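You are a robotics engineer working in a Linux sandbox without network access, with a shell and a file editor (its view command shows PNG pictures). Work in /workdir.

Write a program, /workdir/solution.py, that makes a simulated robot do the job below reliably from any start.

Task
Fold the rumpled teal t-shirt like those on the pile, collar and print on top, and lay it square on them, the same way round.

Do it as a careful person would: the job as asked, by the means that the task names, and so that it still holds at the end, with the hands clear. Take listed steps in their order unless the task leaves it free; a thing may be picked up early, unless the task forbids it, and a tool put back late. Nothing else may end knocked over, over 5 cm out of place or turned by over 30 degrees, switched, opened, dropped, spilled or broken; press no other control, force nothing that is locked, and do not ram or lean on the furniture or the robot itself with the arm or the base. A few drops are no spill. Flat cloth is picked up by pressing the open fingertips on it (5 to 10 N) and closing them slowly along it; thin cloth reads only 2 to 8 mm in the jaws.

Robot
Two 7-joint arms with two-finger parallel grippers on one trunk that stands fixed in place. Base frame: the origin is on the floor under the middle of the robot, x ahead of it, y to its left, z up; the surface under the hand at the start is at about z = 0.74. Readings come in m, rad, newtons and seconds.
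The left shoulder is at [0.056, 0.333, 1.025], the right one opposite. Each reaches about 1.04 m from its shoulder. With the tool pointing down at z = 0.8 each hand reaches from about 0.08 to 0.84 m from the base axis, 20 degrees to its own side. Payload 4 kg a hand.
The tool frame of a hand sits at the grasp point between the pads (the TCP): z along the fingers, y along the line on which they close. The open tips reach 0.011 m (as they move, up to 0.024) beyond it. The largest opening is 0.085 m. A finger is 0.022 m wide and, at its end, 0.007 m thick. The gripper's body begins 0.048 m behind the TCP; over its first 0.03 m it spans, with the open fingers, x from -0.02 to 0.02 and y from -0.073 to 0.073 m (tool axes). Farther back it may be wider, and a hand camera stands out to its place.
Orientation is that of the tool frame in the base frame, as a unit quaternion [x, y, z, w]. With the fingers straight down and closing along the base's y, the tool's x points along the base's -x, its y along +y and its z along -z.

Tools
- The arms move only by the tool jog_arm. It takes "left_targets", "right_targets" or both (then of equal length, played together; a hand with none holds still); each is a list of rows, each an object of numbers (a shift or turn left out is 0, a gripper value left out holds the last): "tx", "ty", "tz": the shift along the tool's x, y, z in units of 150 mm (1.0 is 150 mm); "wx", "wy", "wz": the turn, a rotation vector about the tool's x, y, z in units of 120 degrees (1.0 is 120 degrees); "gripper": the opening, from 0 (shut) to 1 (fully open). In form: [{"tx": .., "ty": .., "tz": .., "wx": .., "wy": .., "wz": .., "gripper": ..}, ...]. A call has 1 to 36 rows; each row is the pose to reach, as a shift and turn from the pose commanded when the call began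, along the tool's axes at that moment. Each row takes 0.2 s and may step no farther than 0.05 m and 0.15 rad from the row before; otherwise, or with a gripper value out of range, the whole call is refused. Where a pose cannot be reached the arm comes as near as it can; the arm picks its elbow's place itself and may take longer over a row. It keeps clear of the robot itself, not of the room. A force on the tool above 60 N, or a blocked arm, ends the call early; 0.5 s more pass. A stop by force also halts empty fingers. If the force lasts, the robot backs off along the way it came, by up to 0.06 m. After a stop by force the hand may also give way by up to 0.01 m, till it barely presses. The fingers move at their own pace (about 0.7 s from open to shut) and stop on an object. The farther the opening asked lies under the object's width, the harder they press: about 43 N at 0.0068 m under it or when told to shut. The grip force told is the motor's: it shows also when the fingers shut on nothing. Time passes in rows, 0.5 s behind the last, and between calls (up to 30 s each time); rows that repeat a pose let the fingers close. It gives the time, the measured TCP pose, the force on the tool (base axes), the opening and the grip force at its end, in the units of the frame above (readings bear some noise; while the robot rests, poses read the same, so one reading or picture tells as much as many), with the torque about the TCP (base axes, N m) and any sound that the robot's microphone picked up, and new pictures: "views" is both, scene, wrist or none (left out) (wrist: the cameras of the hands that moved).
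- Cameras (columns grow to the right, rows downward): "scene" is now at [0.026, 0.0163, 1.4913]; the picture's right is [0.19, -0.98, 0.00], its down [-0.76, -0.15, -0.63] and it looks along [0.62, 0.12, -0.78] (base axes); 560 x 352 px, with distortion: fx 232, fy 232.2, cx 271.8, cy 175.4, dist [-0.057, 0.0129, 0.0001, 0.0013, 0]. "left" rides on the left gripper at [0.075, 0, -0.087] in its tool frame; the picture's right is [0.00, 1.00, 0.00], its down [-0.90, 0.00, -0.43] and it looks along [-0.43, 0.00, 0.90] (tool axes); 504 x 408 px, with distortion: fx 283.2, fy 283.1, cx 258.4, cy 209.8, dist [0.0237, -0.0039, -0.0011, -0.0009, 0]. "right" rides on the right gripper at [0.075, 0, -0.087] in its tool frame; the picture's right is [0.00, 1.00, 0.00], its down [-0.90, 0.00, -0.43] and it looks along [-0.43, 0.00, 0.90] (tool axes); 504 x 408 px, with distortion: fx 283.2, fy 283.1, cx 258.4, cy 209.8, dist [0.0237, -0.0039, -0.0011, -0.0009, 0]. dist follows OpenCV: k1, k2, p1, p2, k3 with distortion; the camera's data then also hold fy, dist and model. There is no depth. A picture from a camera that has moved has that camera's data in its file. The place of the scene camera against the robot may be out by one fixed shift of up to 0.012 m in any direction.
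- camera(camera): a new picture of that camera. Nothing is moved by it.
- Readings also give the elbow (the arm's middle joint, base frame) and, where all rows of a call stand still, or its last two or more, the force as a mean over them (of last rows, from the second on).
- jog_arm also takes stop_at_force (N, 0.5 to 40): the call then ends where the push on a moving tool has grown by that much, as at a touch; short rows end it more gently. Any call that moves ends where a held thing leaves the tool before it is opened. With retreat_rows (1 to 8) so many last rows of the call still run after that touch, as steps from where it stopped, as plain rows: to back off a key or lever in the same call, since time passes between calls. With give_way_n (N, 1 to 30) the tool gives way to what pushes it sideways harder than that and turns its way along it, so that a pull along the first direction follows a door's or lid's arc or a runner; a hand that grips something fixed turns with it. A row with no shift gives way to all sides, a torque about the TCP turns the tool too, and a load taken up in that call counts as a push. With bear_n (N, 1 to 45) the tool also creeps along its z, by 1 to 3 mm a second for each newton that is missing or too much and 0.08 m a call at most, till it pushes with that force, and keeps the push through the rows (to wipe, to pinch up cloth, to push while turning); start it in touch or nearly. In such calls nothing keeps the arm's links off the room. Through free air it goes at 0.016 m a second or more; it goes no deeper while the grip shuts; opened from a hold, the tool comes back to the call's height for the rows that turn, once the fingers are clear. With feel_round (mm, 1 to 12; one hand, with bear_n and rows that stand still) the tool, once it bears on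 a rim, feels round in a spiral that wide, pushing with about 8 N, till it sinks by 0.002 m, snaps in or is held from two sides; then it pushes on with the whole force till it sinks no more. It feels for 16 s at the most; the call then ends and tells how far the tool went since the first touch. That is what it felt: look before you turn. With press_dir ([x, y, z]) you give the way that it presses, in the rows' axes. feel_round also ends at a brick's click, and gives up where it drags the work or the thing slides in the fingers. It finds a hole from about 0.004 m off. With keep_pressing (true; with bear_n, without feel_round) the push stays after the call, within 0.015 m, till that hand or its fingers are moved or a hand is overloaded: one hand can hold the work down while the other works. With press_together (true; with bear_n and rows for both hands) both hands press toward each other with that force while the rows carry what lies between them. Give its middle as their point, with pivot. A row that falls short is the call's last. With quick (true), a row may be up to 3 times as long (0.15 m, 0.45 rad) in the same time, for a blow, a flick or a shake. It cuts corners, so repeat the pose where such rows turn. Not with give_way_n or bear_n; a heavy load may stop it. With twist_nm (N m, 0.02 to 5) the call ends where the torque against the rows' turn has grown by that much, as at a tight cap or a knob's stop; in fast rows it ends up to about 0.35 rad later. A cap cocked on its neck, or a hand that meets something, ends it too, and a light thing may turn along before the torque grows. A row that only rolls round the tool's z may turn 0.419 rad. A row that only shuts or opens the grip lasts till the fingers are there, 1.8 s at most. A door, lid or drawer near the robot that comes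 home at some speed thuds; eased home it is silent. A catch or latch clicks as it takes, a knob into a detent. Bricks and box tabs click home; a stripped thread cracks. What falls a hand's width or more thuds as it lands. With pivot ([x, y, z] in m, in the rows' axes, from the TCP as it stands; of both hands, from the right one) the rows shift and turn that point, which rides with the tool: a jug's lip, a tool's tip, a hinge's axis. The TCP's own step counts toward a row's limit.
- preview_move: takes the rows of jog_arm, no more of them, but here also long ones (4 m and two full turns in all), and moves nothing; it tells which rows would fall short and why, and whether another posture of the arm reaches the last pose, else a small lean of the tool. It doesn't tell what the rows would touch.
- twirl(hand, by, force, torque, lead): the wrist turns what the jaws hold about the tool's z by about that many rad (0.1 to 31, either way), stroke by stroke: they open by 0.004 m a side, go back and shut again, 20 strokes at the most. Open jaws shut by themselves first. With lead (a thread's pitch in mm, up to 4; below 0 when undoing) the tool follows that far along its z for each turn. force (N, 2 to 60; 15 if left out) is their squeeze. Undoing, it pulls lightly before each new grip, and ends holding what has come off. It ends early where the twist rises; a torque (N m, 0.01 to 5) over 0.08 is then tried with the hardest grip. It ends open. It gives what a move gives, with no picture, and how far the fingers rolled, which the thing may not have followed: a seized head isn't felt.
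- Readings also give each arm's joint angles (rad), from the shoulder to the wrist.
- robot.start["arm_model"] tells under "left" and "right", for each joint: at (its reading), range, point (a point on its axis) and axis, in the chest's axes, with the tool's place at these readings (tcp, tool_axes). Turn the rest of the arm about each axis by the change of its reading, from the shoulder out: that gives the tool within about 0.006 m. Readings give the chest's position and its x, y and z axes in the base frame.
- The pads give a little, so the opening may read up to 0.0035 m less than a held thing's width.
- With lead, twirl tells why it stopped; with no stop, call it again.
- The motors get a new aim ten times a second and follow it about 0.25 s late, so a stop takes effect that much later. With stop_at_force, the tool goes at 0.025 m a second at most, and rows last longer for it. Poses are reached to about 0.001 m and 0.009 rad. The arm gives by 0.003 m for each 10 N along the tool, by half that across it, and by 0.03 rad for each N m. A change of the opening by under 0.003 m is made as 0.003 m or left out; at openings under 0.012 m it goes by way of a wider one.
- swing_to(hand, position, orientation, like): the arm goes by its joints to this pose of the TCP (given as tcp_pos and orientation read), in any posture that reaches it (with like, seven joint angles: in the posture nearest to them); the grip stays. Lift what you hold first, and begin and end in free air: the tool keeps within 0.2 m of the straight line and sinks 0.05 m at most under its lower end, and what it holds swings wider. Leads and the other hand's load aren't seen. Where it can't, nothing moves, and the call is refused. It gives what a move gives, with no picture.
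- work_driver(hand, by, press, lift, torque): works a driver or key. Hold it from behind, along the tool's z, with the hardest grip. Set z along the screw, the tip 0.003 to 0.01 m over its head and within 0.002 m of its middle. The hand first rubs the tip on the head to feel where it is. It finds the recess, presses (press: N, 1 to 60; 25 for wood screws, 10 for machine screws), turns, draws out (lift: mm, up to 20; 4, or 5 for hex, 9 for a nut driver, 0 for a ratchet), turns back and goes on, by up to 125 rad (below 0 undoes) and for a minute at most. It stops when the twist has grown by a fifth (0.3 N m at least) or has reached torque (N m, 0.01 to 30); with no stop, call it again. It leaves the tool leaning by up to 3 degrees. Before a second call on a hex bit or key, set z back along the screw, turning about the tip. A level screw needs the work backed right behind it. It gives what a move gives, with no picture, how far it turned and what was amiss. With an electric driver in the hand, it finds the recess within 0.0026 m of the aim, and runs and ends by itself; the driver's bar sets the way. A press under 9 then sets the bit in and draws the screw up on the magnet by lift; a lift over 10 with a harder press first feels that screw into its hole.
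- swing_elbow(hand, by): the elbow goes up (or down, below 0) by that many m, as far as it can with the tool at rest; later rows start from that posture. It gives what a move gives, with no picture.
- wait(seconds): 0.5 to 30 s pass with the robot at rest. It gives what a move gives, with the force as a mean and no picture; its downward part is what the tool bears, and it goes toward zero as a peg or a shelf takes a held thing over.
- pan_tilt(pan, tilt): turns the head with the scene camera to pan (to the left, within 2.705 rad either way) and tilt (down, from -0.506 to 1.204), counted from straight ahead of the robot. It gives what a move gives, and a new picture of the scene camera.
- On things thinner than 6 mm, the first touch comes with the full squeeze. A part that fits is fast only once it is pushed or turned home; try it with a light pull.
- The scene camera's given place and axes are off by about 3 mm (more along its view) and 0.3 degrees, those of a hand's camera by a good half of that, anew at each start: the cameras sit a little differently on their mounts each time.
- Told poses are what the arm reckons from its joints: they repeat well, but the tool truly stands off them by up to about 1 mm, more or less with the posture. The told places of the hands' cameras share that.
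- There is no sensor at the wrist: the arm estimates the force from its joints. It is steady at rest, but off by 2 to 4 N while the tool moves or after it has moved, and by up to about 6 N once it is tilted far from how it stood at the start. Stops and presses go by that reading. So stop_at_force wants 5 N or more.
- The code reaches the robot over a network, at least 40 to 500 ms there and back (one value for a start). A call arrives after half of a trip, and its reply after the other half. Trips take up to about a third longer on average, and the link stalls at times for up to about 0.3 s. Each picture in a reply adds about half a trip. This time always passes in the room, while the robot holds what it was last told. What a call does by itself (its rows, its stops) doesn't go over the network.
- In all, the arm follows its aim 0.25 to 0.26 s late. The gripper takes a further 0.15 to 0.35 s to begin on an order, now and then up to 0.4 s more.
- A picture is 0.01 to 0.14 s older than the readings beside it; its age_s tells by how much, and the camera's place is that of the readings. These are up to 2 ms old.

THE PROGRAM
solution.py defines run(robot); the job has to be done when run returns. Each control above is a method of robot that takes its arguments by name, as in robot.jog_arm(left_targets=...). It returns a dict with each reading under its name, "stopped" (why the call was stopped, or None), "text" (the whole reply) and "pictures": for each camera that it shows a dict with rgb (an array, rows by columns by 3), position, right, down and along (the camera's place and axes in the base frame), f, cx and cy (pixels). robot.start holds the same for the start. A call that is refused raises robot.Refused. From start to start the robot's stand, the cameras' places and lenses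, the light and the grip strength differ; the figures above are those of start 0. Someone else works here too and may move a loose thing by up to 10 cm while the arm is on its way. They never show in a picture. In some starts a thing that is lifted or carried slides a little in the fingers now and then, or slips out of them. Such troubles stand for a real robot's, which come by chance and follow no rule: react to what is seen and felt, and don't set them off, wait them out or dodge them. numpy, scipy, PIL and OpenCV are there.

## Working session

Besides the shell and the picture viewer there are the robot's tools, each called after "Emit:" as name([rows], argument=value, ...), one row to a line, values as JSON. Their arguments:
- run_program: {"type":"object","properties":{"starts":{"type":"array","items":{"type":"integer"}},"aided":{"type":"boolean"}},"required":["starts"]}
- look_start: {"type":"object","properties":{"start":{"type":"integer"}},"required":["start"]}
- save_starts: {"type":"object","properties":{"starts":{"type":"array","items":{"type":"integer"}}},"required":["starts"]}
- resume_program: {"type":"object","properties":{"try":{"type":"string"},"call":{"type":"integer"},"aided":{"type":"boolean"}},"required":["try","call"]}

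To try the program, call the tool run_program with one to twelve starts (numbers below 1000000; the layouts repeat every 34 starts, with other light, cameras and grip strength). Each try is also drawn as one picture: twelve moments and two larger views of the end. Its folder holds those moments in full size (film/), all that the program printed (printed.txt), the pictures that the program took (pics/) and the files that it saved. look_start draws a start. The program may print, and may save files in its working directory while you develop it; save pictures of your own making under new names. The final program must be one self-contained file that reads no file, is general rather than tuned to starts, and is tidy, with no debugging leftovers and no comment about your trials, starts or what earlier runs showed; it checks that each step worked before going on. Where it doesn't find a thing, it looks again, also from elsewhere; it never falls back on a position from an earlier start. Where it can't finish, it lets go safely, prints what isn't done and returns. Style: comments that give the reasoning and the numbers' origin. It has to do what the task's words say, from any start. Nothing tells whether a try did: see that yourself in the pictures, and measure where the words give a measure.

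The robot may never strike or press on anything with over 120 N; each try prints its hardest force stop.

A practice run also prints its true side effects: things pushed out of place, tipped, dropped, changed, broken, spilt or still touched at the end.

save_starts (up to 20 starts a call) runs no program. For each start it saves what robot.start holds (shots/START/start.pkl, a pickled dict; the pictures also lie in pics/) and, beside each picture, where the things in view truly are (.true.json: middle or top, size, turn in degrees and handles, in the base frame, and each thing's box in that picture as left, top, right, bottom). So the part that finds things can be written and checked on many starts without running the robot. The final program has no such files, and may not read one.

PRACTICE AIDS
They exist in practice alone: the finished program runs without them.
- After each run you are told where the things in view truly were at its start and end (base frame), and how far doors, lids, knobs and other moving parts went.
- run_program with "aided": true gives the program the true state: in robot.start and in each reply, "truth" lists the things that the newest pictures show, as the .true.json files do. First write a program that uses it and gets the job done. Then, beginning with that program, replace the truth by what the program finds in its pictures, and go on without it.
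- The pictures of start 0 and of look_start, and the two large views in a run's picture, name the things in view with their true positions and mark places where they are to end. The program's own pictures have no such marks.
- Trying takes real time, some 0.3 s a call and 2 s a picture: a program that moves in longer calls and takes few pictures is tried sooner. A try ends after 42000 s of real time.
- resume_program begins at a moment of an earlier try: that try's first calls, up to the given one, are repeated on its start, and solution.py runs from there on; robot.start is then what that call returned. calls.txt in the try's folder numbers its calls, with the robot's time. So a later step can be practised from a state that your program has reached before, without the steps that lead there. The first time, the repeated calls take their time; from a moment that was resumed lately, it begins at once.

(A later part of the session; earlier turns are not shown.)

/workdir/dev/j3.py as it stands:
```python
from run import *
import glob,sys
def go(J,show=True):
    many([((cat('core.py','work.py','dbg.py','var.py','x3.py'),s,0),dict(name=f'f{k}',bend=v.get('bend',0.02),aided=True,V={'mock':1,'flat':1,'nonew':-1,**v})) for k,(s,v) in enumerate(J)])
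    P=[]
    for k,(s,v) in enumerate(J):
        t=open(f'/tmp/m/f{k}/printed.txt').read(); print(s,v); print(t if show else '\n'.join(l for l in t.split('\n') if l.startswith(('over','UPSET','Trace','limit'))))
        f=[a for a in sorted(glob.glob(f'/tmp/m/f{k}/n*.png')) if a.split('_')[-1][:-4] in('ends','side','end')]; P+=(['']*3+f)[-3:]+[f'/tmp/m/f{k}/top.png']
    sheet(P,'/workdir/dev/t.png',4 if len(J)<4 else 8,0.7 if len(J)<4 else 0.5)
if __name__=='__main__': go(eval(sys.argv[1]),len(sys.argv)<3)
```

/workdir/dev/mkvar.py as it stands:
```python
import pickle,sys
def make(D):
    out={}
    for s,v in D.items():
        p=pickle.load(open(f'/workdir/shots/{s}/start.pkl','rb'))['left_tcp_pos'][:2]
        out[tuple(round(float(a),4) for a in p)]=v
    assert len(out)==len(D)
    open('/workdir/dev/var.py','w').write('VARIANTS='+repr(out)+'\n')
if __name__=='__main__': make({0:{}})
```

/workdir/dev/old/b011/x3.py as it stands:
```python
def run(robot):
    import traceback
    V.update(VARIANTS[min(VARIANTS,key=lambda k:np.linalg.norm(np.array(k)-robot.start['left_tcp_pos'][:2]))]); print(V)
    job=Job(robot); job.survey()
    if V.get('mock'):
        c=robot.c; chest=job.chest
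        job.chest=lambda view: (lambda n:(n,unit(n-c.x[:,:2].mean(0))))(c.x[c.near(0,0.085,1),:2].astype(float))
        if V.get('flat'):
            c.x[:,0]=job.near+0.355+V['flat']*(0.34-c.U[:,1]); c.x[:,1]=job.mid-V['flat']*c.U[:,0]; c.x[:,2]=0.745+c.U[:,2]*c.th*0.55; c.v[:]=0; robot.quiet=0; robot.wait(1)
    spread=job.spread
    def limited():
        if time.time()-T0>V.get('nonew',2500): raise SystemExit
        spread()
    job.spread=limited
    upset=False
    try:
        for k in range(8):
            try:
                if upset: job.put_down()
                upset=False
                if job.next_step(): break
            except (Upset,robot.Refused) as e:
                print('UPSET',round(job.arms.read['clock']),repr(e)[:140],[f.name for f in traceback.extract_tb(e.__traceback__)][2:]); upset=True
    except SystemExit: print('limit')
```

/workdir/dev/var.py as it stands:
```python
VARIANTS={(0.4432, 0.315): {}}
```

Emit:
run_program(starts=[0,1,2,3,4,24], aided=true)

```text
start 0: the program ran to its end; ended at 306 s after 120 calls; force stops 0; side effects: none; picture: runs/012_start0/film.png
truly, at the start (base frame, m): teal t-shirt middle [0.564, 0.129, 0.781], its own corners (two of the hem, then the upper outer ends) [[0.707, 0.132, 0.742], [0.57, 0.112, 0.741], [0.62, 0.229, 0.743], [0.655, 0.077, 0.741]], the middle of its top edge [0.429, 0.092, 0.749], 13% lying open; folded teal t-shirt middle [0.504, 0.566, 0.769], turned -89.0 degrees; folded teal t-shirt middle [0.509, 0.572, 0.75], turned -91.0 degrees
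truly, at the end (base frame, m): teal t-shirt middle [0.564, 0.129, 0.781], its own corners (two of the hem, then the upper outer ends) [[0.707, 0.132, 0.742], [0.57, 0.112, 0.741], [0.62, 0.229, 0.743], [0.655, 0.077, 0.741]], the middle of its top edge [0.429, 0.092, 0.749], 13% lying open; folded teal t-shirt middle [0.504, 0.566, 0.769], turned -89.0 degrees; folded teal t-shirt middle [0.509, 0.572, 0.75], turned -91.0 degrees
table [0.74, 0.29, -0.275] pile [0.774, 0.501, 0.567, 0.014, 0.358, 0.286, 0.16, 887.0]
  span 0.43
halved 59 193
halve0 short [] t 25 q5 [-0.003, 0.204, -0.209, 0.023] q6 [1.115, 0.195]
table [0.74, 0.29, -0.275] pile [0.774, 0.501, 0.567, 0.011, 0.358, 0.284, 0.161, 878.0]
stacked 103 381
patted 114 416
fly0 short [] t 57 q5 [-0.22, 0.44, -0.639, 0.347] q6 [0.859, 0.119]
  span 0.427
halved 147 531
halve3 short [] t 22 q5 [-0.168, -0.021, -0.349, 0.426] q6 [1.08, 0.995]
table [0.74, 0.29, -0.275] pile [0.774, 0.5, 0.566, 0.014, 0.355, 0.284, 0.161, 905.0]
stacked 189 684
fly3 short [] t 42 q5 [-0.26, 0.361, -0.731, 0.302] q6 [0.834, 0.155]
table [0.74, 0.29, -0.275] pile [0.774, 0.5, 0.567, 0.01, 0.356, 0.282, 0.16, 929.0]
slip left short [] t 47 q5 [-0.328, 0.042, -0.55, 0.335] q6 [0.974, 0.14]
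table [0.74, 0.29, -0.275] pile [0.774, 0.499, 0.566, 0.019, 0.355, 0.286, 0.16, 955.0]
slip right short [] t 52 q5 [-0.401, -0.021, -0.937, 0.075] q6 [0.976, 0.19]
real 1143 clock 305.8

start 1: the program ran to its end; ended at 336 s after 115 calls; force stops 0; side effects: none; picture: runs/012_start1/film.png
truly, at the start (base frame, m): teal t-shirt middle [0.512, 0.024, 0.781], its own corners (two of the hem, then the upper outer ends) [[0.489, 0.165, 0.742], [0.528, 0.031, 0.741], [0.404, 0.066, 0.743], [0.55, 0.121, 0.741]], the middle of its top edge [0.566, -0.105, 0.749], 13% lying open; folded teal t-shirt middle [0.454, 0.466, 0.769], turned -89.0 degrees; folded teal t-shirt middle [0.459, 0.472, 0.75], turned -91.0 degrees
truly, at the end (base frame, m): teal t-shirt middle [0.512, 0.024, 0.781], its own corners (two of the hem, then the upper outer ends) [[0.489, 0.165, 0.742], [0.528, 0.031, 0.741], [0.404, 0.066, 0.743], [0.55, 0.121, 0.741]], the middle of its top edge [0.566, -0.105, 0.749], 13% lying open; folded teal t-shirt middle [0.454, 0.466, 0.769], turned -89.0 degrees; folded teal t-shirt middle [0.459, 0.472, 0.75], turned -91.0 degrees
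table [0.74, 0.243, -0.358] pile [0.776, 0.448, 0.469, 0.0, 0.356, 0.284, 0.167, 609.0]
  span 0.426
halved 67 202
halve0 short [] t 27 q5 [-0.007, 0.244, -0.267, 0.007] q6 [1.145, 0.695]
table [0.74, 0.243, -0.358] pile [0.776, 0.449, 0.469, 0.0, 0.359, 0.284, 0.167, 589.0]
stacked 112 398
patted 126 442
fly0 short [] t 62 q5 [-0.072, 0.59, -0.778, 0.298] q6 [0.822, 0.08]
  span 0.426
halved 163 560
halve3 short [] t 24 q5 [-0.091, 0.035, -0.312, 0.241] q6 [0.958, 1.093]
table [0.74, 0.243, -0.358] pile [0.776, 0.448, 0.468, 0.01, 0.359, 0.284, 0.167, 581.0]
stacked 210 732
fly3 short [] t 48 q5 [-0.061, 0.656, -0.949, 0.086] q6 [0.981, 0.098]
table [0.74, 0.243, -0.358] pile [0.776, 0.448, 0.469, 0.0, 0.356, 0.284, 0.167, 590.0]
slip left short [] t 50 q5 [-0.054, 0.393, -0.929, 0.059] q6 [0.972, 0.668]
table [0.74, 0.243, -0.358] pile [0.776, 0.449, 0.468, 0.0, 0.359, 0.281, 0.168, 578.0]
slip right short [] t 53 q5 [-0.047, 0.405, -1.016, -0.012] q6 [0.97, 0.679]
real 1212 clock 335.4

start 2: the program ran to its end; ended at 293 s after 117 calls; force stops 0; side effects: none; picture: runs/012_start2/film.png
truly, at the start (base frame, m): teal t-shirt middle [0.564, 0.022, 0.781], its own corners (two of the hem, then the upper outer ends) [[0.435, 0.082, 0.742], [0.567, 0.039, 0.741], [0.469, -0.044, 0.743], [0.505, 0.108, 0.741]], the middle of its top edge [0.702, -0.005, 0.749], 13% lying open; folded teal t-shirt middle [0.503, 0.466, 0.769], turned -89.0 degrees; folded teal t-shirt middle [0.509, 0.473, 0.75], turned -91.0 degrees
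truly, at the end (base frame, m): teal t-shirt middle [0.564, 0.022, 0.781], its own corners (two of the hem, then the upper outer ends) [[0.435, 0.082, 0.742], [0.567, 0.039, 0.741], [0.469, -0.044, 0.743], [0.505, 0.108, 0.741]], the middle of its top edge [0.702, -0.005, 0.749], 13% lying open; folded teal t-shirt middle [0.503, 0.466, 0.769], turned -89.0 degrees; folded teal t-shirt middle [0.509, 0.473, 0.75], turned -91.0 degrees
table [0.74, 0.293, -0.365] pile [0.772, 0.499, 0.469, 0.0, 0.359, 0.284, 0.165, 722.0]
  span 0.426
halved 58 178
halve0 short [] t 25 q5 [-0.016, 0.209, -0.257, 0.016] q6 [1.229, 0.581]
table [0.74, 0.293, -0.365] pile [0.772, 0.498, 0.47, 0.01, 0.358, 0.284, 0.166, 659.0]
stacked 98 343
patted 110 380
fly0 short [] t 56 q5 [-0.166, 0.464, -0.759, 0.325] q6 [0.866, 0.178]
  span 0.426
halved 142 497
halve3 short [] t 20 q5 [-0.168, -0.024, -0.316, 0.307] q6 [0.834, 1.093]
table [0.74, 0.293, -0.365] pile [0.772, 0.498, 0.47, 0.01, 0.358, 0.284, 0.167, 644.0]
stacked 184 631
fly3 short [] t 42 q5 [-0.148, 0.476, -0.845, 0.154] q6 [0.991, 0.206]
table [0.74, 0.293, -0.365] pile [0.772, 0.499, 0.469, 0.0, 0.359, 0.284, 0.166, 648.0]
slip left short [] t 45 q5 [-0.171, 0.286, -0.845, 0.152] q6 [1.004, 0.597]
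table [0.74, 0.293, -0.365] pile [0.772, 0.499, 0.469, 0.0, 0.359, 0.284, 0.166, 667.0]
slip right short [] t 46 q5 [-0.202, 0.267, -0.97, 0.056] q6 [1.007, 0.634]
real 1044 clock 292.6

start 3: the program ran to its end; ended at 294 s after 119 calls; force stops 0; side effects: none; picture: runs/012_start3/film.png
truly, at the start (base frame, m): teal t-shirt middle [0.517, 0.078, 0.781], its own corners (two of the hem, then the upper outer ends) [[0.606, -0.034, 0.742], [0.507, 0.064, 0.741], [0.632, 0.094, 0.743], [0.531, -0.026, 0.741]], the middle of its top edge [0.407, 0.164, 0.749], 13% lying open; folded teal t-shirt middle [0.453, 0.516, 0.769], turned -89.0 degrees; folded teal t-shirt middle [0.459, 0.523, 0.75], turned -91.0 degrees
truly, at the end (base frame, m): teal t-shirt middle [0.517, 0.078, 0.781], its own corners (two of the hem, then the upper outer ends) [[0.606, -0.034, 0.742], [0.507, 0.064, 0.741], [0.632, 0.094, 0.743], [0.531, -0.026, 0.741]], the middle of its top edge [0.407, 0.164, 0.749], 13% lying open; folded teal t-shirt middle [0.453, 0.516, 0.769], turned -89.0 degrees; folded teal t-shirt middle [0.459, 0.523, 0.75], turned -91.0 degrees
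table [0.74, 0.253, -0.315] pile [0.776, 0.45, 0.518, 0.013, 0.359, 0.284, 0.163, 718.0]
  span 0.427
halved 60 193
halve0 short [] t 25 q5 [-0.005, 0.248, -0.25, 0.009] q6 [1.136, 0.539]
table [0.74, 0.253, -0.315] pile [0.776, 0.449, 0.52, 0.019, 0.356, 0.286, 0.164, 685.0]
stacked 101 370
patted 113 405
fly0 short [] t 57 q5 [-0.18, 0.604, -0.73, 0.316] q6 [0.794, 0.19]
  span 0.43
halved 143 514
halve3 short [] t 20 q5 [-0.059, 0.068, -0.337, 0.344] q6 [1.058, 1.042]
table [0.74, 0.253, -0.315] pile [0.776, 0.448, 0.518, 0.014, 0.358, 0.284, 0.164, 695.0]
stacked 182 655
fly3 short [] t 40 q5 [-0.138, 0.661, -0.843, 0.14] q6 [0.906, 0.202]
table [0.74, 0.253, -0.315] pile [0.776, 0.451, 0.519, 0.012, 0.359, 0.286, 0.163, 687.0]
slip left short [] t 46 q5 [-0.171, 0.321, -0.768, 0.178] q6 [0.944, 0.365]
table [0.74, 0.253, -0.315] pile [0.776, 0.449, 0.517, 0.011, 0.356, 0.284, 0.163, 687.0]
slip right short [] t 48 q5 [-0.155, 0.347, -0.925, 0.054] q6 [0.946, 0.401]
real 1098 clock 293.6

start 4: the program ran to its end; ended at 331 s after 118 calls; force stops 0; side effects: none; picture: runs/012_start4/film.png
truly, at the start (base frame, m): teal t-shirt middle [0.468, 0.027, 0.781], its own corners (two of the hem, then the upper outer ends) [[0.504, -0.111, 0.742], [0.453, 0.017, 0.741], [0.579, -0.005, 0.743], [0.439, -0.074, 0.741]], the middle of its top edge [0.402, 0.15, 0.749], 13% lying open; folded teal t-shirt middle [0.404, 0.466, 0.769], turned -89.0 degrees; folded teal t-shirt middle [0.409, 0.472, 0.75], turned -91.0 degrees
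truly, at the end (base frame, m): teal t-shirt middle [0.468, 0.027, 0.781], its own corners (two of the hem, then the upper outer ends) [[0.504, -0.111, 0.742], [0.453, 0.017, 0.741], [0.579, -0.005, 0.743], [0.439, -0.074, 0.741]], the middle of its top edge [0.402, 0.15, 0.749], 13% lying open; folded teal t-shirt middle [0.404, 0.466, 0.769], turned -89.0 degrees; folded teal t-shirt middle [0.409, 0.472, 0.75], turned -91.0 degrees
table [0.739, 0.2, -0.368] pile [0.771, 0.403, 0.468, 0.01, 0.358, 0.284, 0.166, 647.0]
  span 0.427
halved 64 203
halve0 short [] t 27 q5 [-0.007, 0.264, -0.279, 0.007] q6 [1.098, 0.698]
table [0.739, 0.2, -0.368] pile [0.771, 0.403, 0.468, 0.01, 0.359, 0.284, 0.167, 604.0]
stacked 111 395
patted 126 438
fly0 short [] t 63 q5 [-0.075, 0.679, -0.792, 0.291] q6 [0.763, -0.021]
  span 0.426
halved 162 553
halve3 short [] t 24 q5 [-0.063, 0.058, -0.302, 0.173] q6 [0.937, 1.093]
table [0.739, 0.2, -0.368] pile [0.771, 0.404, 0.466, 0.0, 0.359, 0.284, 0.166, 618.0]
stacked 209 722
fly3 short [] t 48 q5 [-0.073, 0.759, -1.005, 0.059] q6 [0.92, -0.042]
table [0.739, 0.2, -0.368] pile [0.771, 0.403, 0.468, 0.012, 0.358, 0.284, 0.167, 602.0]
slip left short [] t 48 q5 [-0.091, 0.466, -1.021, -0.01] q6 [0.913, 0.593]
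table [0.739, 0.2, -0.368] pile [0.771, 0.403, 0.467, 0.01, 0.359, 0.284, 0.167, 610.0]
slip right short [] t 53 q5 [-0.098, 0.485, -1.093, 0.005] q6 [0.929, 0.606]
real 1176 clock 331.3

start 24: the program ran to its end; ended at 315 s after 116 calls; force stops 0; side effects: none; picture: runs/012_start24/film.png
truly, at the start (base frame, m): teal t-shirt middle [0.462, 0.023, 0.781], its own corners (two of the hem, then the upper outer ends) [[0.388, 0.144, 0.742], [0.474, 0.036, 0.741], [0.347, 0.02, 0.743], [0.461, 0.127, 0.741]], the middle of its top edge [0.562, -0.076, 0.749], 13% lying open; folded teal t-shirt middle [0.404, 0.466, 0.769], turned -89.0 degrees; folded teal t-shirt middle [0.409, 0.472, 0.75], turned -91.0 degrees
truly, at the end (base frame, m): teal t-shirt middle [0.462, 0.023, 0.781], its own corners (two of the hem, then the upper outer ends) [[0.388, 0.144, 0.742], [0.474, 0.036, 0.741], [0.347, 0.02, 0.743], [0.461, 0.127, 0.741]], the middle of its top edge [0.562, -0.076, 0.749], 13% lying open; folded teal t-shirt middle [0.404, 0.466, 0.769], turned -89.0 degrees; folded teal t-shirt middle [0.409, 0.472, 0.75], turned -91.0 degrees
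table [0.739, 0.188, -0.37] pile [0.773, 0.401, 0.469, 0.0, 0.359, 0.284, 0.165, 657.0]
  span 0.426
halved 62 188
halve0 short [] t 26 q5 [-0.012, 0.251, -0.211, 0.019] q6 [1.087, 0.691]
table [0.739, 0.188, -0.37] pile [0.773, 0.399, 0.468, 0.011, 0.356, 0.284, 0.166, 640.0]
stacked 104 354
patted 116 392
fly0 short [] t 57 q5 [-0.08, 0.668, -0.763, 0.349] q6 [0.763, -0.019]
  span 0.426
halved 151 510
halve3 short [] t 23 q5 [-0.084, 0.038, -0.311, 0.236] q6 [0.942, 1.094]
table [0.739, 0.188, -0.37] pile [0.773, 0.399, 0.469, 0.012, 0.356, 0.282, 0.165, 632.0]
stacked 195 656
fly3 short [] t 44 q5 [-0.079, 0.745, -0.895, 0.119] q6 [0.908, -0.033]
table [0.739, 0.188, -0.37] pile [0.773, 0.4, 0.469, 0.0, 0.356, 0.284, 0.165, 648.0]
slip left short [] t 52 q5 [-0.08, 0.428, -0.932, 0.059] q6 [0.915, 0.541]
table [0.739, 0.188, -0.37] pile [0.773, 0.401, 0.469, 0.0, 0.359, 0.284, 0.166, 647.0]
slip right short [] t 49 q5 [-0.082, 0.471, -1.011, 0.009] q6 [0.93, 0.572]
real 1101 clock 314.9
```

```bash
cd /workdir/dev; python - <<'EOF'
import mkvar
mkvar.make({0:{}})
EOF
timeout 540 python j3.py "[(0,{}),(4,{'flat':-1})]" | cut -c1-200
```

```text
0 {}
{'mock': 1, 'flat': 1, 'nonew': -1}
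table [0.74, 0.3, -0.27] pile [0.778, 0.504, 0.565, 0.0, 0.359, 0.281, 0.157, 864.0]
  flat? ok w,taper,climb,l-r,stray,below,ang [0.448, -0.0, 0.017, 0.005, 0.002, 0.313, 0.0]
  flat? ok w,taper,climb,l-r,stray,below,ang [0.448, -0.0, 0.013, -0.001, 0.0, 0.307, 0.0]
  grip [3.0, 3.0]
  span 0.392
halved 61 54
  half? ok extra,climb,stray,tops,sides [0.018, -0.001, 0.002, 0.34, 0.344, 0.227, 0.23]
table [0.74, 0.3, -0.27] pile [0.778, 0.504, 0.565, 0.0, 0.359, 0.281, 0.158, 878.0]
  half? ok extra,climb,stray,tops,sides [0.015, 0.009, 0.001, 0.344, 0.341, 0.224, 0.228]
  grip [3.0, 3.0]
  !!MOCK 91.3 arms close together (np.float64(0.010071570292730293), 0, 1)
  !!MOCK 92.0 arms close together (np.float64(0.010071570292730293), 0, 1)
stacked 94 128
square? False far,left,near,right [-0.003, -0.003, 0.014, 0.034] print [0.008, -0.033, 0.013, 1.069] top 0.824
patted 115 165
square? False far,left,near,right [-0.003, -0.003, 0.014, 0.039] print [0.008, -0.044, 0.014, 1.05] top 0.818
redo 124 170
  grip [3.0]
  hangs [1.299, 1.261, 1.111, 1.167] neck 1.444 open 0.003
hung 135 193
END clock 135 active 64 real 193

4 {'flat': -1}
{'mock': 1, 'flat': -1, 'nonew': -1}
table [0.74, 0.2, -0.375] pile [0.78, 0.404, 0.465, 0.0, 0.359, 0.281, 0.157, 880.0]
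  flat? ok w,taper,climb,l-r,stray,below,ang [0.448, 0.0, 0.008, -0.002, 0.002, 0.305, -180.0]
  flat? ok w,taper,climb,l-r,stray,below,ang [0.445, 0.0, 0.013, -0.003, 0.0, 0.307, -180.0]
  grip [3.0, 3.0]
  span 0.392
halved 60 55
  half? ok extra,climb,stray,tops,sides [0.017, -0.014, 0.001, 0.348, 0.346, 0.222, 0.235]
table [0.74, 0.2, -0.375] pile [0.78, 0.405, 0.465, 0.0, 0.356, 0.281, 0.155, 872.0]
  half? ok extra,climb,stray,tops,sides [0.017, 0.005, 0.001, 0.346, 0.339, 0.22, 0.231]
  grip [3.0, 3.0]
stacked 96 128
square? False far,left,near,right [0.002, 0.002, 0.012, 0.024] print [0.014, -0.031, -0.017, 1.056] top 0.832
patted 117 167
square? False far,left,near,right [0.002, -0.001, 0.014, 0.029] print [0.014, -0.041, -0.028, 1.036] top 0.826
redo 126 171
  grip [3.0]
  hangs [1.28, 1.27, 1.108, 1.151] neck 1.46 open 0.003
hung 136 194
END clock 136 active 64 real 194
```

```bash
cd /workdir/dev; python - <<'EOF'
import mkvar
B={'GATE':1.7}
D={14:{},16:{'TOP_OPEN':0.015},26:{'PAT':0.045,'TOP_OPEN':0.035},27:{'PAT':0.02,'TOP_OPEN':0.015},28:{'LINE':-0.025},29:{'LINE':-0.025,'PAT':0.045,'TOP_OPEN':0.015},
   30:{'LINE':0.005,'TOP_OPEN':0.035},31:{'LEAN':0.9,'END':0.025},32:{'LEAN':0.5,'END':0.015,'TOP_OPEN':0.015},33:{'PAT':0.02},34:{'PAT':0.06},35:{'TOP_OPEN':0.035}}
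mkvar.make({s:{**B,**v} for s,v in D.items()})
EOF
cat core.py work.py dbg.py var.py x3.py > ../solution.py; python -c "import ast;ast.parse(open('../solution.py').read())"
```

```text
(no output)
```

Emit:
run_program(starts=[14,16,26,27,28,29,30,31,32,33,34,35], aided=true)

```text
start 14: the program ran to its end; ended at 143 s after 37 calls; force stops 0; side effects: none; picture: runs/013_start14/film.png
truly, at the start (base frame, m): teal t-shirt middle [0.464, 0.029, 0.781], its own corners (two of the hem, then the upper outer ends) [[0.607, 0.035, 0.742], [0.47, 0.012, 0.741], [0.518, 0.131, 0.743], [0.556, -0.021, 0.741]], the middle of its top edge [0.33, -0.011, 0.749], 13% lying open; folded teal t-shirt middle [0.404, 0.466, 0.769], turned -89.0 degrees; folded teal t-shirt middle [0.409, 0.472, 0.75], turned -91.0 degrees
truly, at the end (base frame, m): teal t-shirt middle [0.552, 0.04, 0.758], its own corners (two of the hem, then the upper outer ends) [[0.495, 0.225, 0.742], [0.364, 0.194, 0.753], [0.592, -0.11, 0.765], [0.588, -0.118, 0.741]], the middle of its top edge [0.471, -0.162, 0.742], 32% lying open; folded teal t-shirt middle [0.404, 0.466, 0.769], turned -89.0 degrees; folded teal t-shirt middle [0.409, 0.472, 0.75], turned -91.0 degrees
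{'GATE': 1.7}
table [0.739, 0.195, -0.36] pile [0.777, 0.397, 0.472, 0.012, 0.356, 0.286, 0.165, 653.0]
  flat? no w,taper,climb,l-r,stray,below,ang [0.024, 0.197, 0.531, 0.058, 0.041, 0.0, -144.336]
  grip [7.0]
  grip [7.7]
  span 0.495
  grip [6.1]
  apart 0.312
both 96 2962
  span 0.31
UPSET 113 Upset('the left arm fell short') ['spread', 'carry', 'move', 'move', 'play']
UPSET 120 Upset('the left arm fell short') ['move', 'move', 'play']
  flat? no w,taper,climb,l-r,stray,below,ang [0.484, 0.881, -1.331, 0.486, 0.029, 0.0, -6.869]
limit

start 16: the program ran to its end; ended at 235 s after 72 calls; force stops 0; side effects: crew shirt is still touched; picture: runs/013_start16/film.png
truly, at the start (base frame, m): teal t-shirt middle [0.512, 0.023, 0.781], its own corners (two of the hem, then the upper outer ends) [[0.461, 0.157, 0.742], [0.526, 0.034, 0.741], [0.398, 0.042, 0.743], [0.53, 0.126, 0.741]], the middle of its top edge [0.591, -0.092, 0.749], 13% lying open; folded teal t-shirt middle [0.453, 0.466, 0.769], turned -89.0 degrees; folded teal t-shirt middle [0.459, 0.473, 0.75], turned -91.0 degrees
truly, at the end (base frame, m): teal t-shirt middle [0.424, 0.47, 0.793], its own corners (two of the hem, then the upper outer ends) [[0.534, 0.426, 0.783], [0.593, 0.346, 0.781], [0.451, 0.523, 0.796], [0.458, 0.437, 0.781]], the middle of its top edge [0.575, 0.459, 0.797], 27% lying open; folded teal t-shirt middle [0.453, 0.466, 0.769], turned -89.0 degrees; folded teal t-shirt middle [0.459, 0.473, 0.75], turned -91.0 degrees
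{'GATE': 1.7, 'TOP_OPEN': 0.015}
table [0.739, 0.253, -0.36] pile [0.779, 0.451, 0.473, 0.0, 0.354, 0.281, 0.163, 667.0]
  flat? no w,taper,climb,l-r,stray,below,ang [0.188, 1.283, 0.839, -0.056, 0.029, 0.0, -65.077]
  grip [8.3]
  grip [3.2]
  span 0.55
  grip [2.5]
  apart 0.311
both 92 2944
  span 0.349
spread 115 3994
  flat? ok w,taper,climb,l-r,stray,below,ang [0.397, 0.003, -0.159, 0.009, 0.004, 0.283, 4.532]
  flat? ok w,taper,climb,l-r,stray,below,ang [0.39, -0.011, -0.057, -0.017, 0.003, 0.264, 3.742]
  grip [4.7, 6.5]
  span 0.422
halved 148 4972
  half? ok extra,climb,stray,tops,sides [-0.007, 0.016, 0.002, 0.341, 0.333, 0.246, 0.23]
table [0.739, 0.253, -0.36] pile [0.779, 0.451, 0.471, 0.009, 0.354, 0.281, 0.164, 651.0]
  half? ok extra,climb,stray,tops,sides [-0.007, 0.01, 0.002, 0.35, 0.34, 0.239, 0.231]
  grip [7.6, 7.9]
stacked 193 6646
square? True far,left,near,right [-0.011, 0.004, 0.009, 0.004] print [-0.001, -0.005, -0.013, 0.948] top 0.836
patted 217 7187
square? True far,left,near,right [-0.008, 0.006, 0.004, 0.004] print [0.0, -0.008, -0.015, 0.914] top 0.828
redo 228 7231
UPSET Missed('the left fingers closed on nothing')

start 26: the program ran to its end; ended at 108 s after 33 calls; force stops 0; side effects: none; picture: runs/013_start26/film.png
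truly, at the start (base frame, m): teal t-shirt middle [0.463, 0.022, 0.781], its own corners (two of the hem, then the upper outer ends) [[0.354, 0.114, 0.742], [0.47, 0.038, 0.741], [0.354, -0.017, 0.743], [0.429, 0.121, 0.741]], the middle of its top edge [0.589, -0.04, 0.749], 13% lying open; folded teal t-shirt middle [0.404, 0.466, 0.769], turned -89.0 degrees; folded teal t-shirt middle [0.409, 0.472, 0.75], turned -91.0 degrees
truly, at the end (base frame, m): teal t-shirt middle [0.501, 0.037, 0.757], its own corners (two of the hem, then the upper outer ends) [[0.33, 0.189, 0.778], [0.517, 0.185, 0.743], [0.635, -0.262, 0.741], [0.513, 0.092, 0.741]], the middle of its top edge [0.534, -0.148, 0.763], 31% lying open; folded teal t-shirt middle [0.404, 0.466, 0.769], turned -89.0 degrees; folded teal t-shirt middle [0.409, 0.472, 0.75], turned -91.0 degrees
{'GATE': 1.7, 'PAT': 0.045, 'TOP_OPEN': 0.035}
table [0.739, 0.19, -0.358] pile [0.773, 0.4, 0.469, 0.0, 0.361, 0.284, 0.167, 632.0]
  flat? no w,taper,climb,l-r,stray,below,ang [0.21, 1.256, 0.916, -0.056, 0.024, 0.0, -40.412]
  grip [8.0]
  grip [6.7]
  span 0.488
  grip [6.0]
  apart 0.266
both 88 2915
UPSET 90 Upset('stopped in row 4 (right hand): the held thing left the tool; the commanded pose is now the measured one') ['spread', 'stretch', 'carry', 'move', 'move', 'play']
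  flat? no print
limit

start 27: the program ran to its end; ended at 219 s after 72 calls; force stops 0; side effects: crew shirt is still touched; picture: runs/013_start27/film.png
truly, at the start (base frame, m): teal t-shirt middle [0.463, 0.022, 0.781], its own corners (two of the hem, then the upper outer ends) [[0.359, 0.119, 0.742], [0.471, 0.038, 0.741], [0.353, -0.011, 0.743], [0.434, 0.122, 0.741]], the middle of its top edge [0.585, -0.047, 0.749], 13% lying open; folded teal t-shirt middle [0.404, 0.466, 0.769], turned -89.0 degrees; folded teal t-shirt middle [0.409, 0.472, 0.75], turned -91.0 degrees
truly, at the end (base frame, m): teal t-shirt middle [0.379, 0.468, 0.793], its own corners (two of the hem, then the upper outer ends) [[0.491, 0.456, 0.78], [0.523, 0.403, 0.789], [0.426, 0.533, 0.796], [0.423, 0.426, 0.789]], the middle of its top edge [0.555, 0.465, 0.781], 27% lying open; folded teal t-shirt middle [0.404, 0.466, 0.769], turned -89.0 degrees; folded teal t-shirt middle [0.409, 0.472, 0.75], turned -91.0 degrees
{'GATE': 1.7, 'PAT': 0.02, 'TOP_OPEN': 0.015}
table [0.739, 0.198, -0.353] pile [0.773, 0.402, 0.47, 0.0, 0.356, 0.286, 0.164, 650.0]
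  flat? no w,taper,climb,l-r,stray,below,ang [0.232, 1.247, 1.079, -0.064, 0.02, 0.0, -44.111]
  grip [7.2]
  grip [7.2]
  span 0.555
  grip [2.4]
  apart 0.338
both 91 2870
  span 0.388
spread 111 3809
  flat? ok w,taper,climb,l-r,stray,below,ang [0.449, 0.038, -0.037, -0.016, 0.002, 0.28, -1.088]
  flat? ok w,taper,climb,l-r,stray,below,ang [0.448, 0.036, -0.066, -0.016, 0.002, 0.281, -1.023]
  grip [6.4, 7.2]
  span 0.43
halved 140 4732
  half? ok extra,climb,stray,tops,sides [0.01, 0.002, 0.002, 0.329, 0.323, 0.249, 0.242]
table [0.739, 0.198, -0.353] pile [0.773, 0.402, 0.471, 0.011, 0.356, 0.284, 0.165, 658.0]
  half? ok extra,climb,stray,tops,sides [0.008, 0.005, 0.001, 0.333, 0.322, 0.243, 0.241]
  grip [8.0, 8.4]
stacked 182 6208
square? True far,left,near,right [-0.003, 0.001, 0.013, -0.002] print [0.015, -0.008, 0.015, 1.005] top 0.835
patted 204 6753
square? True far,left,near,right [-0.001, 0.004, 0.008, -0.002] print [0.015, -0.005, 0.008, 0.989] top 0.829
redo 214 6812
UPSET Missed('the left fingers closed on nothing')

start 28: the program ran to its end; ended at 271 s after 74 calls; force stops 0; side effects: crew shirt is still touched; picture: runs/013_start28/film.png
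truly, at the start (base frame, m): teal t-shirt middle [0.463, 0.022, 0.781], its own corners (two of the hem, then the upper outer ends) [[0.365, 0.126, 0.742], [0.472, 0.038, 0.741], [0.351, -0.004, 0.743], [0.44, 0.124, 0.741]], the middle of its top edge [0.581, -0.054, 0.749], 13% lying open; folded teal t-shirt middle [0.403, 0.466, 0.769], turned -89.0 degrees; folded teal t-shirt middle [0.409, 0.473, 0.75], turned -91.0 degrees
truly, at the end (base frame, m): teal t-shirt middle [0.548, 0.074, 1.084], its own corners (two of the hem, then the upper outer ends) [[0.533, 0.145, 0.802], [0.562, 0.096, 0.782], [0.484, -0.007, 1.062], [0.597, 0.135, 1.131]], the middle of its top edge [0.598, 0.043, 1.277], 8% lying open
{'GATE': 1.7, 'LINE': -0.025}
table [0.74, 0.203, -0.36] pile [0.77, 0.407, 0.47, 0.0, 0.361, 0.286, 0.166, 626.0]
  flat? no print
  grip [7.0]
  grip [5.9]
  span 0.517
  grip [2.7]
  apart 0.308
both 106 3652
  span 0.332
spread 130 4748
  flat? ok w,taper,climb,l-r,stray,below,ang [0.421, 0.095, -0.244, -0.041, 0.002, 0.288, -4.014]
  flat? ok w,taper,climb,l-r,stray,below,ang [0.422, 0.089, -0.287, -0.057, 0.001, 0.275, -4.594]
  grip [3.9, 4.3]
  span 0.43
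halved 166 5927
  half? ok extra,climb,stray,tops,sides [-0.013, 0.116, 0.009, 0.324, 0.294, 0.267, 0.239]
table [0.74, 0.203, -0.36] pile [0.77, 0.407, 0.47, 0.0, 0.361, 0.286, 0.166, 643.0]
  half? ok extra,climb,stray,tops,sides [-0.011, 0.125, 0.009, 0.322, 0.292, 0.263, 0.236]
  grip [6.6, 8.2]
stacked 214 7293
square? False far,left,near,right [-0.008, -0.003, 0.017, 0.012] print [0.007, -0.004, 0.211, 0.871] top 0.834
patted 243 7911
square? False far,left,near,right [-0.008, -0.001, 0.017, 0.009] print [0.006, -0.002, 0.205, 0.843] top 0.826
redo 256 7955
  grip [5.1]
  hangs [0.801, 0.781, 1.069, 1.129] neck 1.279 open 0.0016
hung 271 8295

start 29: the program ran to its end; ended at 172 s after 50 calls; force stops 0; side effects: crew shirt is still touched; picture: runs/013_start29/film.png
truly, at the start (base frame, m): teal t-shirt middle [0.465, 0.029, 0.781], its own corners (two of the hem, then the upper outer ends) [[0.605, -0.001, 0.742], [0.466, 0.011, 0.741], [0.543, 0.114, 0.743], [0.542, -0.042, 0.741]], the middle of its top edge [0.325, 0.024, 0.749], 13% lying open; folded teal t-shirt middle [0.404, 0.466, 0.769], turned -89.0 degrees; folded teal t-shirt middle [0.409, 0.472, 0.75], turned -91.0 degrees
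truly, at the end (base frame, m): teal t-shirt middle [0.512, -0.038, 0.752], its own corners (two of the hem, then the upper outer ends) [[0.142, -0.098, 0.745], [0.184, -0.062, 0.752], [0.746, -0.093, 0.748], [0.702, -0.14, 0.757]], the middle of its top edge [0.751, -0.025, 0.741], 40% lying open; folded teal t-shirt middle [0.404, 0.466, 0.769], turned -89.0 degrees; folded teal t-shirt middle [0.409, 0.472, 0.75], turned -91.0 degrees
{'GATE': 1.7, 'LINE': -0.025, 'PAT': 0.045, 'TOP_OPEN': 0.015}
table [0.74, 0.188, -0.363] pile [0.776, 0.399, 0.469, 0.0, 0.359, 0.284, 0.167, 607.0]
  flat? no w,taper,climb,l-r,stray,below,ang [0.02, 0.19, 0.159, 0.056, 0.07, 0.0, -153.173]
  grip [7.6]
  grip [6.8]
  span 0.51
  grip [3.6]
  span 0.583
  grip [4.4]
  span 0.508
  grip [5.2]
  apart 0.137
both 150 6175
  span 0.129
spread 170 6974
  flat? no print
limit

start 30: the program ran to its end; ended at 136 s after 37 calls; force stops 0; side effects: none; picture: runs/013_start30/film.png
truly, at the start (base frame, m): teal t-shirt middle [0.461, 0.026, 0.781], its own corners (two of the hem, then the upper outer ends) [[0.53, 0.151, 0.742], [0.479, 0.023, 0.741], [0.402, 0.125, 0.743], [0.551, 0.08, 0.741]], the middle of its top edge [0.426, -0.109, 0.749], 13% lying open; folded teal t-shirt middle [0.403, 0.466, 0.769], turned -89.0 degrees; folded teal t-shirt middle [0.409, 0.473, 0.75], turned -91.0 degrees
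truly, at the end (base frame, m): teal t-shirt middle [0.494, 0.018, 0.759], its own corners (two of the hem, then the upper outer ends) [[0.552, 0.285, 0.742], [0.319, 0.24, 0.742], [0.527, 0.065, 0.741], [0.634, -0.233, 0.742]], the middle of its top edge [0.497, -0.18, 0.744], 31% lying open; folded teal t-shirt middle [0.403, 0.466, 0.769], turned -89.0 degrees; folded teal t-shirt middle [0.409, 0.473, 0.75], turned -91.0 degrees
{'GATE': 1.7, 'LINE': 0.005, 'TOP_OPEN': 0.035}
table [0.74, 0.193, -0.365] pile [0.772, 0.401, 0.468, 0.0, 0.359, 0.286, 0.166, 603.0]
  flat? no w,taper,climb,l-r,stray,below,ang [0.146, 1.265, -0.049, 0.137, 0.035, 0.0, -101.621]
  grip [8.8]
  grip [8.0]
  span 0.506
  grip [4.8]
  apart 0.279
both 94 3175
  span 0.274
UPSET 108 Upset('the right arm fell short') ['spread', 'carry', 'move', 'move', 'play']
UPSET 114 Upset('the left arm fell short') ['move', 'move', 'play']
  flat? no w,taper,climb,l-r,stray,below,ang [2.61, -0.206, -12.513, 0.19, 0.021, 0.0, -70.63]
limit

start 31: the program ran to its end; ended at 120 s after 34 calls; force stops 0; side effects: none; picture: runs/013_start31/film.png
truly, at the start (base frame, m): teal t-shirt middle [0.466, 0.029, 0.781], its own corners (two of the hem, then the upper outer ends) [[0.591, -0.04, 0.742], [0.462, 0.011, 0.741], [0.565, 0.088, 0.743], [0.519, -0.061, 0.741]], the middle of its top edge [0.331, 0.065, 0.749], 13% lying open; folded teal t-shirt middle [0.403, 0.466, 0.769], turned -89.0 degrees; folded teal t-shirt middle [0.409, 0.473, 0.75], turned -91.0 degrees
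truly, at the end (base frame, m): teal t-shirt middle [0.331, -0.029, 0.749], its own corners (two of the hem, then the upper outer ends) [[0.323, -0.185, 0.769], [0.21, -0.358, 0.742], [0.601, -0.178, 0.741], [0.231, 0.144, 0.741]], the middle of its top edge [0.52, 0.184, 0.742], 59% lying open; folded teal t-shirt middle [0.403, 0.466, 0.769], turned -89.0 degrees; folded teal t-shirt middle [0.409, 0.473, 0.75], turned -91.0 degrees
{'GATE': 1.7, 'LEAN': 0.9, 'END': 0.025}
table [0.74, 0.193, -0.35] pile [0.77, 0.402, 0.471, 0.0, 0.356, 0.284, 0.165, 653.0]
  flat? no w,taper,climb,l-r,stray,below,ang [0.025, 0.232, 0.309, 0.019, 0.055, 0.0, 179.032]
  grip [7.6]
  grip [7.6]
  span 0.471
  grip [5.2]
  apart 0.36
both 95 3333
  span 0.463
spread 119 4801
  flat? no w,taper,climb,l-r,stray,below,ang [0.296, 1.2, 0.295, -0.041, 0.035, 0.0, 55.365]
limit

start 32: the program ran to its end; ended at 140 s after 37 calls; force stops 0; side effects: none; picture: runs/013_start32/film.png
truly, at the start (base frame, m): teal t-shirt middle [0.463, 0.028, 0.781], its own corners (two of the hem, then the upper outer ends) [[0.593, 0.087, 0.742], [0.474, 0.015, 0.741], [0.475, 0.143, 0.743], [0.567, 0.016, 0.741]], the middle of its top edge [0.352, -0.058, 0.749], 13% lying open; folded teal t-shirt middle [0.403, 0.466, 0.769], turned -89.0 degrees; folded teal t-shirt middle [0.409, 0.473, 0.75], turned -91.0 degrees
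truly, at the end (base frame, m): teal t-shirt middle [0.504, 0.036, 0.759], its own corners (two of the hem, then the upper outer ends) [[0.545, 0.194, 0.742], [0.36, 0.217, 0.762], [0.542, 0.043, 0.741], [0.568, -0.128, 0.741]], the middle of its top edge [0.512, -0.211, 0.742], 25% lying open; folded teal t-shirt middle [0.403, 0.466, 0.769], turned -89.0 degrees; folded teal t-shirt middle [0.409, 0.473, 0.75], turned -91.0 degrees
{'GATE': 1.7, 'LEAN': 0.5, 'END': 0.015, 'TOP_OPEN': 0.015}
table [0.739, 0.188, -0.363] pile [0.771, 0.4, 0.47, 0.011, 0.36, 0.289, 0.168, 612.0]
  flat? no w,taper,climb,l-r,stray,below,ang [0.098, 0.721, 0.061, 0.233, 0.037, 0.0, -123.833]
  grip [7.6]
  grip [6.4]
  span 0.511
  grip [3.6]
  apart 0.295
both 94 3035
  span 0.324
UPSET 110 Upset('the left arm fell short') ['spread', 'carry', 'move', 'move', 'play']
UPSET 115 Upset('the left arm fell short') ['move', 'move', 'play']
  flat? no w,taper,climb,l-r,stray,below,ang [0.584, 0.676, -2.008, 0.406, 0.012, 0.0, -15.75]
limit

start 33: the program ran to its end; ended at 218 s after 72 calls; force stops 0; side effects: crew shirt is still touched; picture: runs/013_start33/film.png
truly, at the start (base frame, m): teal t-shirt middle [0.462, 0.022, 0.781], its own corners (two of the hem, then the upper outer ends) [[0.386, 0.143, 0.742], [0.474, 0.036, 0.741], [0.347, 0.018, 0.743], [0.459, 0.127, 0.741]], the middle of its top edge [0.563, -0.075, 0.749], 13% lying open; folded teal t-shirt middle [0.404, 0.466, 0.769], turned -89.0 degrees; folded teal t-shirt middle [0.409, 0.472, 0.75], turned -91.0 degrees
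truly, at the end (base frame, m): teal t-shirt middle [0.379, 0.47, 0.792], its own corners (two of the hem, then the upper outer ends) [[0.518, 0.485, 0.78], [0.531, 0.416, 0.785], [0.445, 0.509, 0.795], [0.387, 0.431, 0.78]], the middle of its top edge [0.537, 0.491, 0.789], 28% lying open; folded teal t-shirt middle [0.404, 0.466, 0.769], turned -89.0 degrees; folded teal t-shirt middle [0.409, 0.472, 0.75], turned -91.0 degrees
{'GATE': 1.7, 'PAT': 0.02}
table [0.74, 0.188, -0.36] pile [0.774, 0.399, 0.47, 0.0, 0.359, 0.286, 0.164, 728.0]
  flat? no w,taper,climb,l-r,stray,below,ang [0.178, 1.25, 0.791, -0.049, 0.024, 0.0, -55.965]
  grip [8.0]
  grip [4.1]
  span 0.566
  grip [6.0]
  apart 0.307
both 89 3086
  span 0.372
spread 110 4112
  flat? ok w,taper,climb,l-r,stray,below,ang [0.392, 0.031, 0.018, -0.008, 0.002, 0.281, 0.895]
  flat? ok w,taper,climb,l-r,stray,below,ang [0.394, 0.045, 0.026, -0.019, 0.002, 0.28, 1.283]
  grip [6.9, 7.1]
  span 0.43
halved 140 5081
  half? ok extra,climb,stray,tops,sides [-0.005, -0.088, 0.002, 0.324, 0.328, 0.23, 0.235]
table [0.74, 0.188, -0.36] pile [0.774, 0.397, 0.471, 0.0, 0.356, 0.284, 0.164, 703.0]
  half? ok extra,climb,stray,tops,sides [-0.002, -0.098, 0.004, 0.337, 0.337, 0.233, 0.241]
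  grip [8.0, 8.4]
stacked 180 6455
square? True far,left,near,right [-0.008, 0.007, 0.014, 0.002] print [0.001, 0.0, -0.101, 1.007] top 0.83
patted 202 6942
square? True far,left,near,right [-0.006, 0.009, 0.007, 0.002] print [-0.0, 0.002, -0.102, 0.969] top 0.817
redo 213 6989
UPSET Missed('the left fingers closed on nothing')

start 34: the program ran to its end; ended at 244 s after 74 calls; force stops 0; side effects: crew shirt is still touched; picture: runs/013_start34/film.png
truly, at the start (base frame, m): teal t-shirt middle [0.564, 0.129, 0.781], its own corners (two of the hem, then the upper outer ends) [[0.707, 0.132, 0.742], [0.57, 0.112, 0.741], [0.62, 0.229, 0.743], [0.655, 0.077, 0.741]], the middle of its top edge [0.429, 0.092, 0.749], 13% lying open; folded teal t-shirt middle [0.504, 0.566, 0.769], turned -89.0 degrees; folded teal t-shirt middle [0.509, 0.572, 0.75], turned -91.0 degrees
truly, at the end (base frame, m): teal t-shirt middle [0.553, 0.16, 1.096], its own corners (two of the hem, then the upper outer ends) [[0.492, 0.125, 0.794], [0.52, 0.118, 0.8], [0.64, 0.123, 1.139], [0.56, 0.243, 1.084]], the middle of its top edge [0.558, 0.247, 1.302], 9% lying open
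{'GATE': 1.7, 'PAT': 0.06}
table [0.74, 0.305, -0.263] pile [0.768, 0.502, 0.569, 0.0, 0.361, 0.289, 0.162, 892.0]
  flat? no w,taper,climb,l-r,stray,below,ang [0.11, 0.935, -0.665, 0.001, 0.025, 0.0, 174.502]
  grip [7.2]
  grip [2.7]
  span 0.551
  grip [3.3]
  apart 0.398
both 98 3294
  span 0.44
spread 122 4496
  flat? ok w,taper,climb,l-r,stray,below,ang [0.455, 0.019, 0.151, 0.046, 0.002, 0.212, -1.652]
  flat? ok w,taper,climb,l-r,stray,below,ang [0.451, 0.012, 0.102, 0.042, 0.003, 0.194, -2.519]
  grip [6.0, 2.4]
  span 0.434
halved 155 5624
  half? ok extra,climb,stray,tops,sides [-0.002, 0.048, 0.003, 0.317, 0.317, 0.231, 0.248]
table [0.74, 0.305, -0.263] pile [0.768, 0.501, 0.567, 0.0, 0.359, 0.286, 0.162, 893.0]
  half? ok extra,climb,stray,tops,sides [0.001, 0.046, 0.002, 0.315, 0.322, 0.23, 0.247]
  grip [7.2, 8.1]
stacked 196 6797
square? True far,left,near,right [-0.003, 0.002, 0.012, 0.007] print [-0.005, -0.003, -0.059, 0.87] top 0.827
patted 220 7338
square? True far,left,near,right [-0.003, 0.002, 0.009, 0.004] print [-0.005, -0.002, -0.074, 0.84] top 0.819
redo 231 7381
  grip [2.1]
  hangs [0.793, 0.801, 1.14, 1.082] neck 1.299 open 0.0021
hung 244 7680

start 35: the program ran to its end; ended at 252 s after 74 calls; force stops 0; side effects: crew shirt is still touched; picture: runs/013_start35/film.png
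truly, at the start (base frame, m): teal t-shirt middle [0.511, 0.024, 0.781], its own corners (two of the hem, then the upper outer ends) [[0.489, 0.165, 0.742], [0.528, 0.032, 0.741], [0.404, 0.066, 0.743], [0.55, 0.121, 0.741]], the middle of its top edge [0.566, -0.105, 0.749], 13% lying open; folded teal t-shirt middle [0.453, 0.466, 0.769], turned -89.0 degrees; folded teal t-shirt middle [0.459, 0.473, 0.75], turned -91.0 degrees
truly, at the end (base frame, m): teal t-shirt middle [0.538, 0.091, 1.144], its own corners (two of the hem, then the upper outer ends) [[0.456, 0.134, 0.802], [0.498, 0.064, 0.841], [0.609, 0.073, 1.149], [0.589, 0.116, 1.078]], the middle of its top edge [0.6, 0.079, 1.37], 8% lying open
{'GATE': 1.7, 'TOP_OPEN': 0.035}
table [0.739, 0.248, -0.355] pile [0.773, 0.451, 0.471, 0.0, 0.354, 0.284, 0.163, 748.0]
  flat? no w,taper,climb,l-r,stray,below,ang [0.22, 1.265, 1.259, -0.044, 0.027, 0.0, -73.534]
  grip [7.9]
  grip [3.5]
  span 0.568
  grip [4.4]
  apart 0.313
both 97 3009
  span 0.351
spread 120 4266
  flat? ok w,taper,climb,l-r,stray,below,ang [0.413, -0.058, -0.12, 0.039, 0.005, 0.24, -1.954]
  flat? ok w,taper,climb,l-r,stray,below,ang [0.416, -0.065, -0.068, 0.039, 0.005, 0.234, -1.855]
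  grip [4.0, 5.3]
  span 0.426
halved 153 5515
  half? ok extra,climb,stray,tops,sides [0.008, 0.069, 0.006, 0.314, 0.321, 0.263, 0.199]
table [0.739, 0.248, -0.355] pile [0.773, 0.453, 0.471, 0.0, 0.356, 0.284, 0.163, 732.0]
  half? ok extra,climb,stray,tops,sides [0.01, 0.051, 0.005, 0.306, 0.324, 0.27, 0.205]
  grip [8.4, 7.3]
stacked 198 6888
square? True far,left,near,right [0.002, -0.003, 0.019, 0.019] print [-0.001, 0.007, -0.073, 0.98] top 0.828
patted 226 7527
square? True far,left,near,right [-0.003, -0.001, 0.017, 0.017] print [-0.001, 0.012, -0.052, 0.933] top 0.821
redo 238 7573
  grip [2.9]
  hangs [0.801, 0.84, 1.149, 1.078] neck 1.37 open 0.0024
hung 251 7927
```

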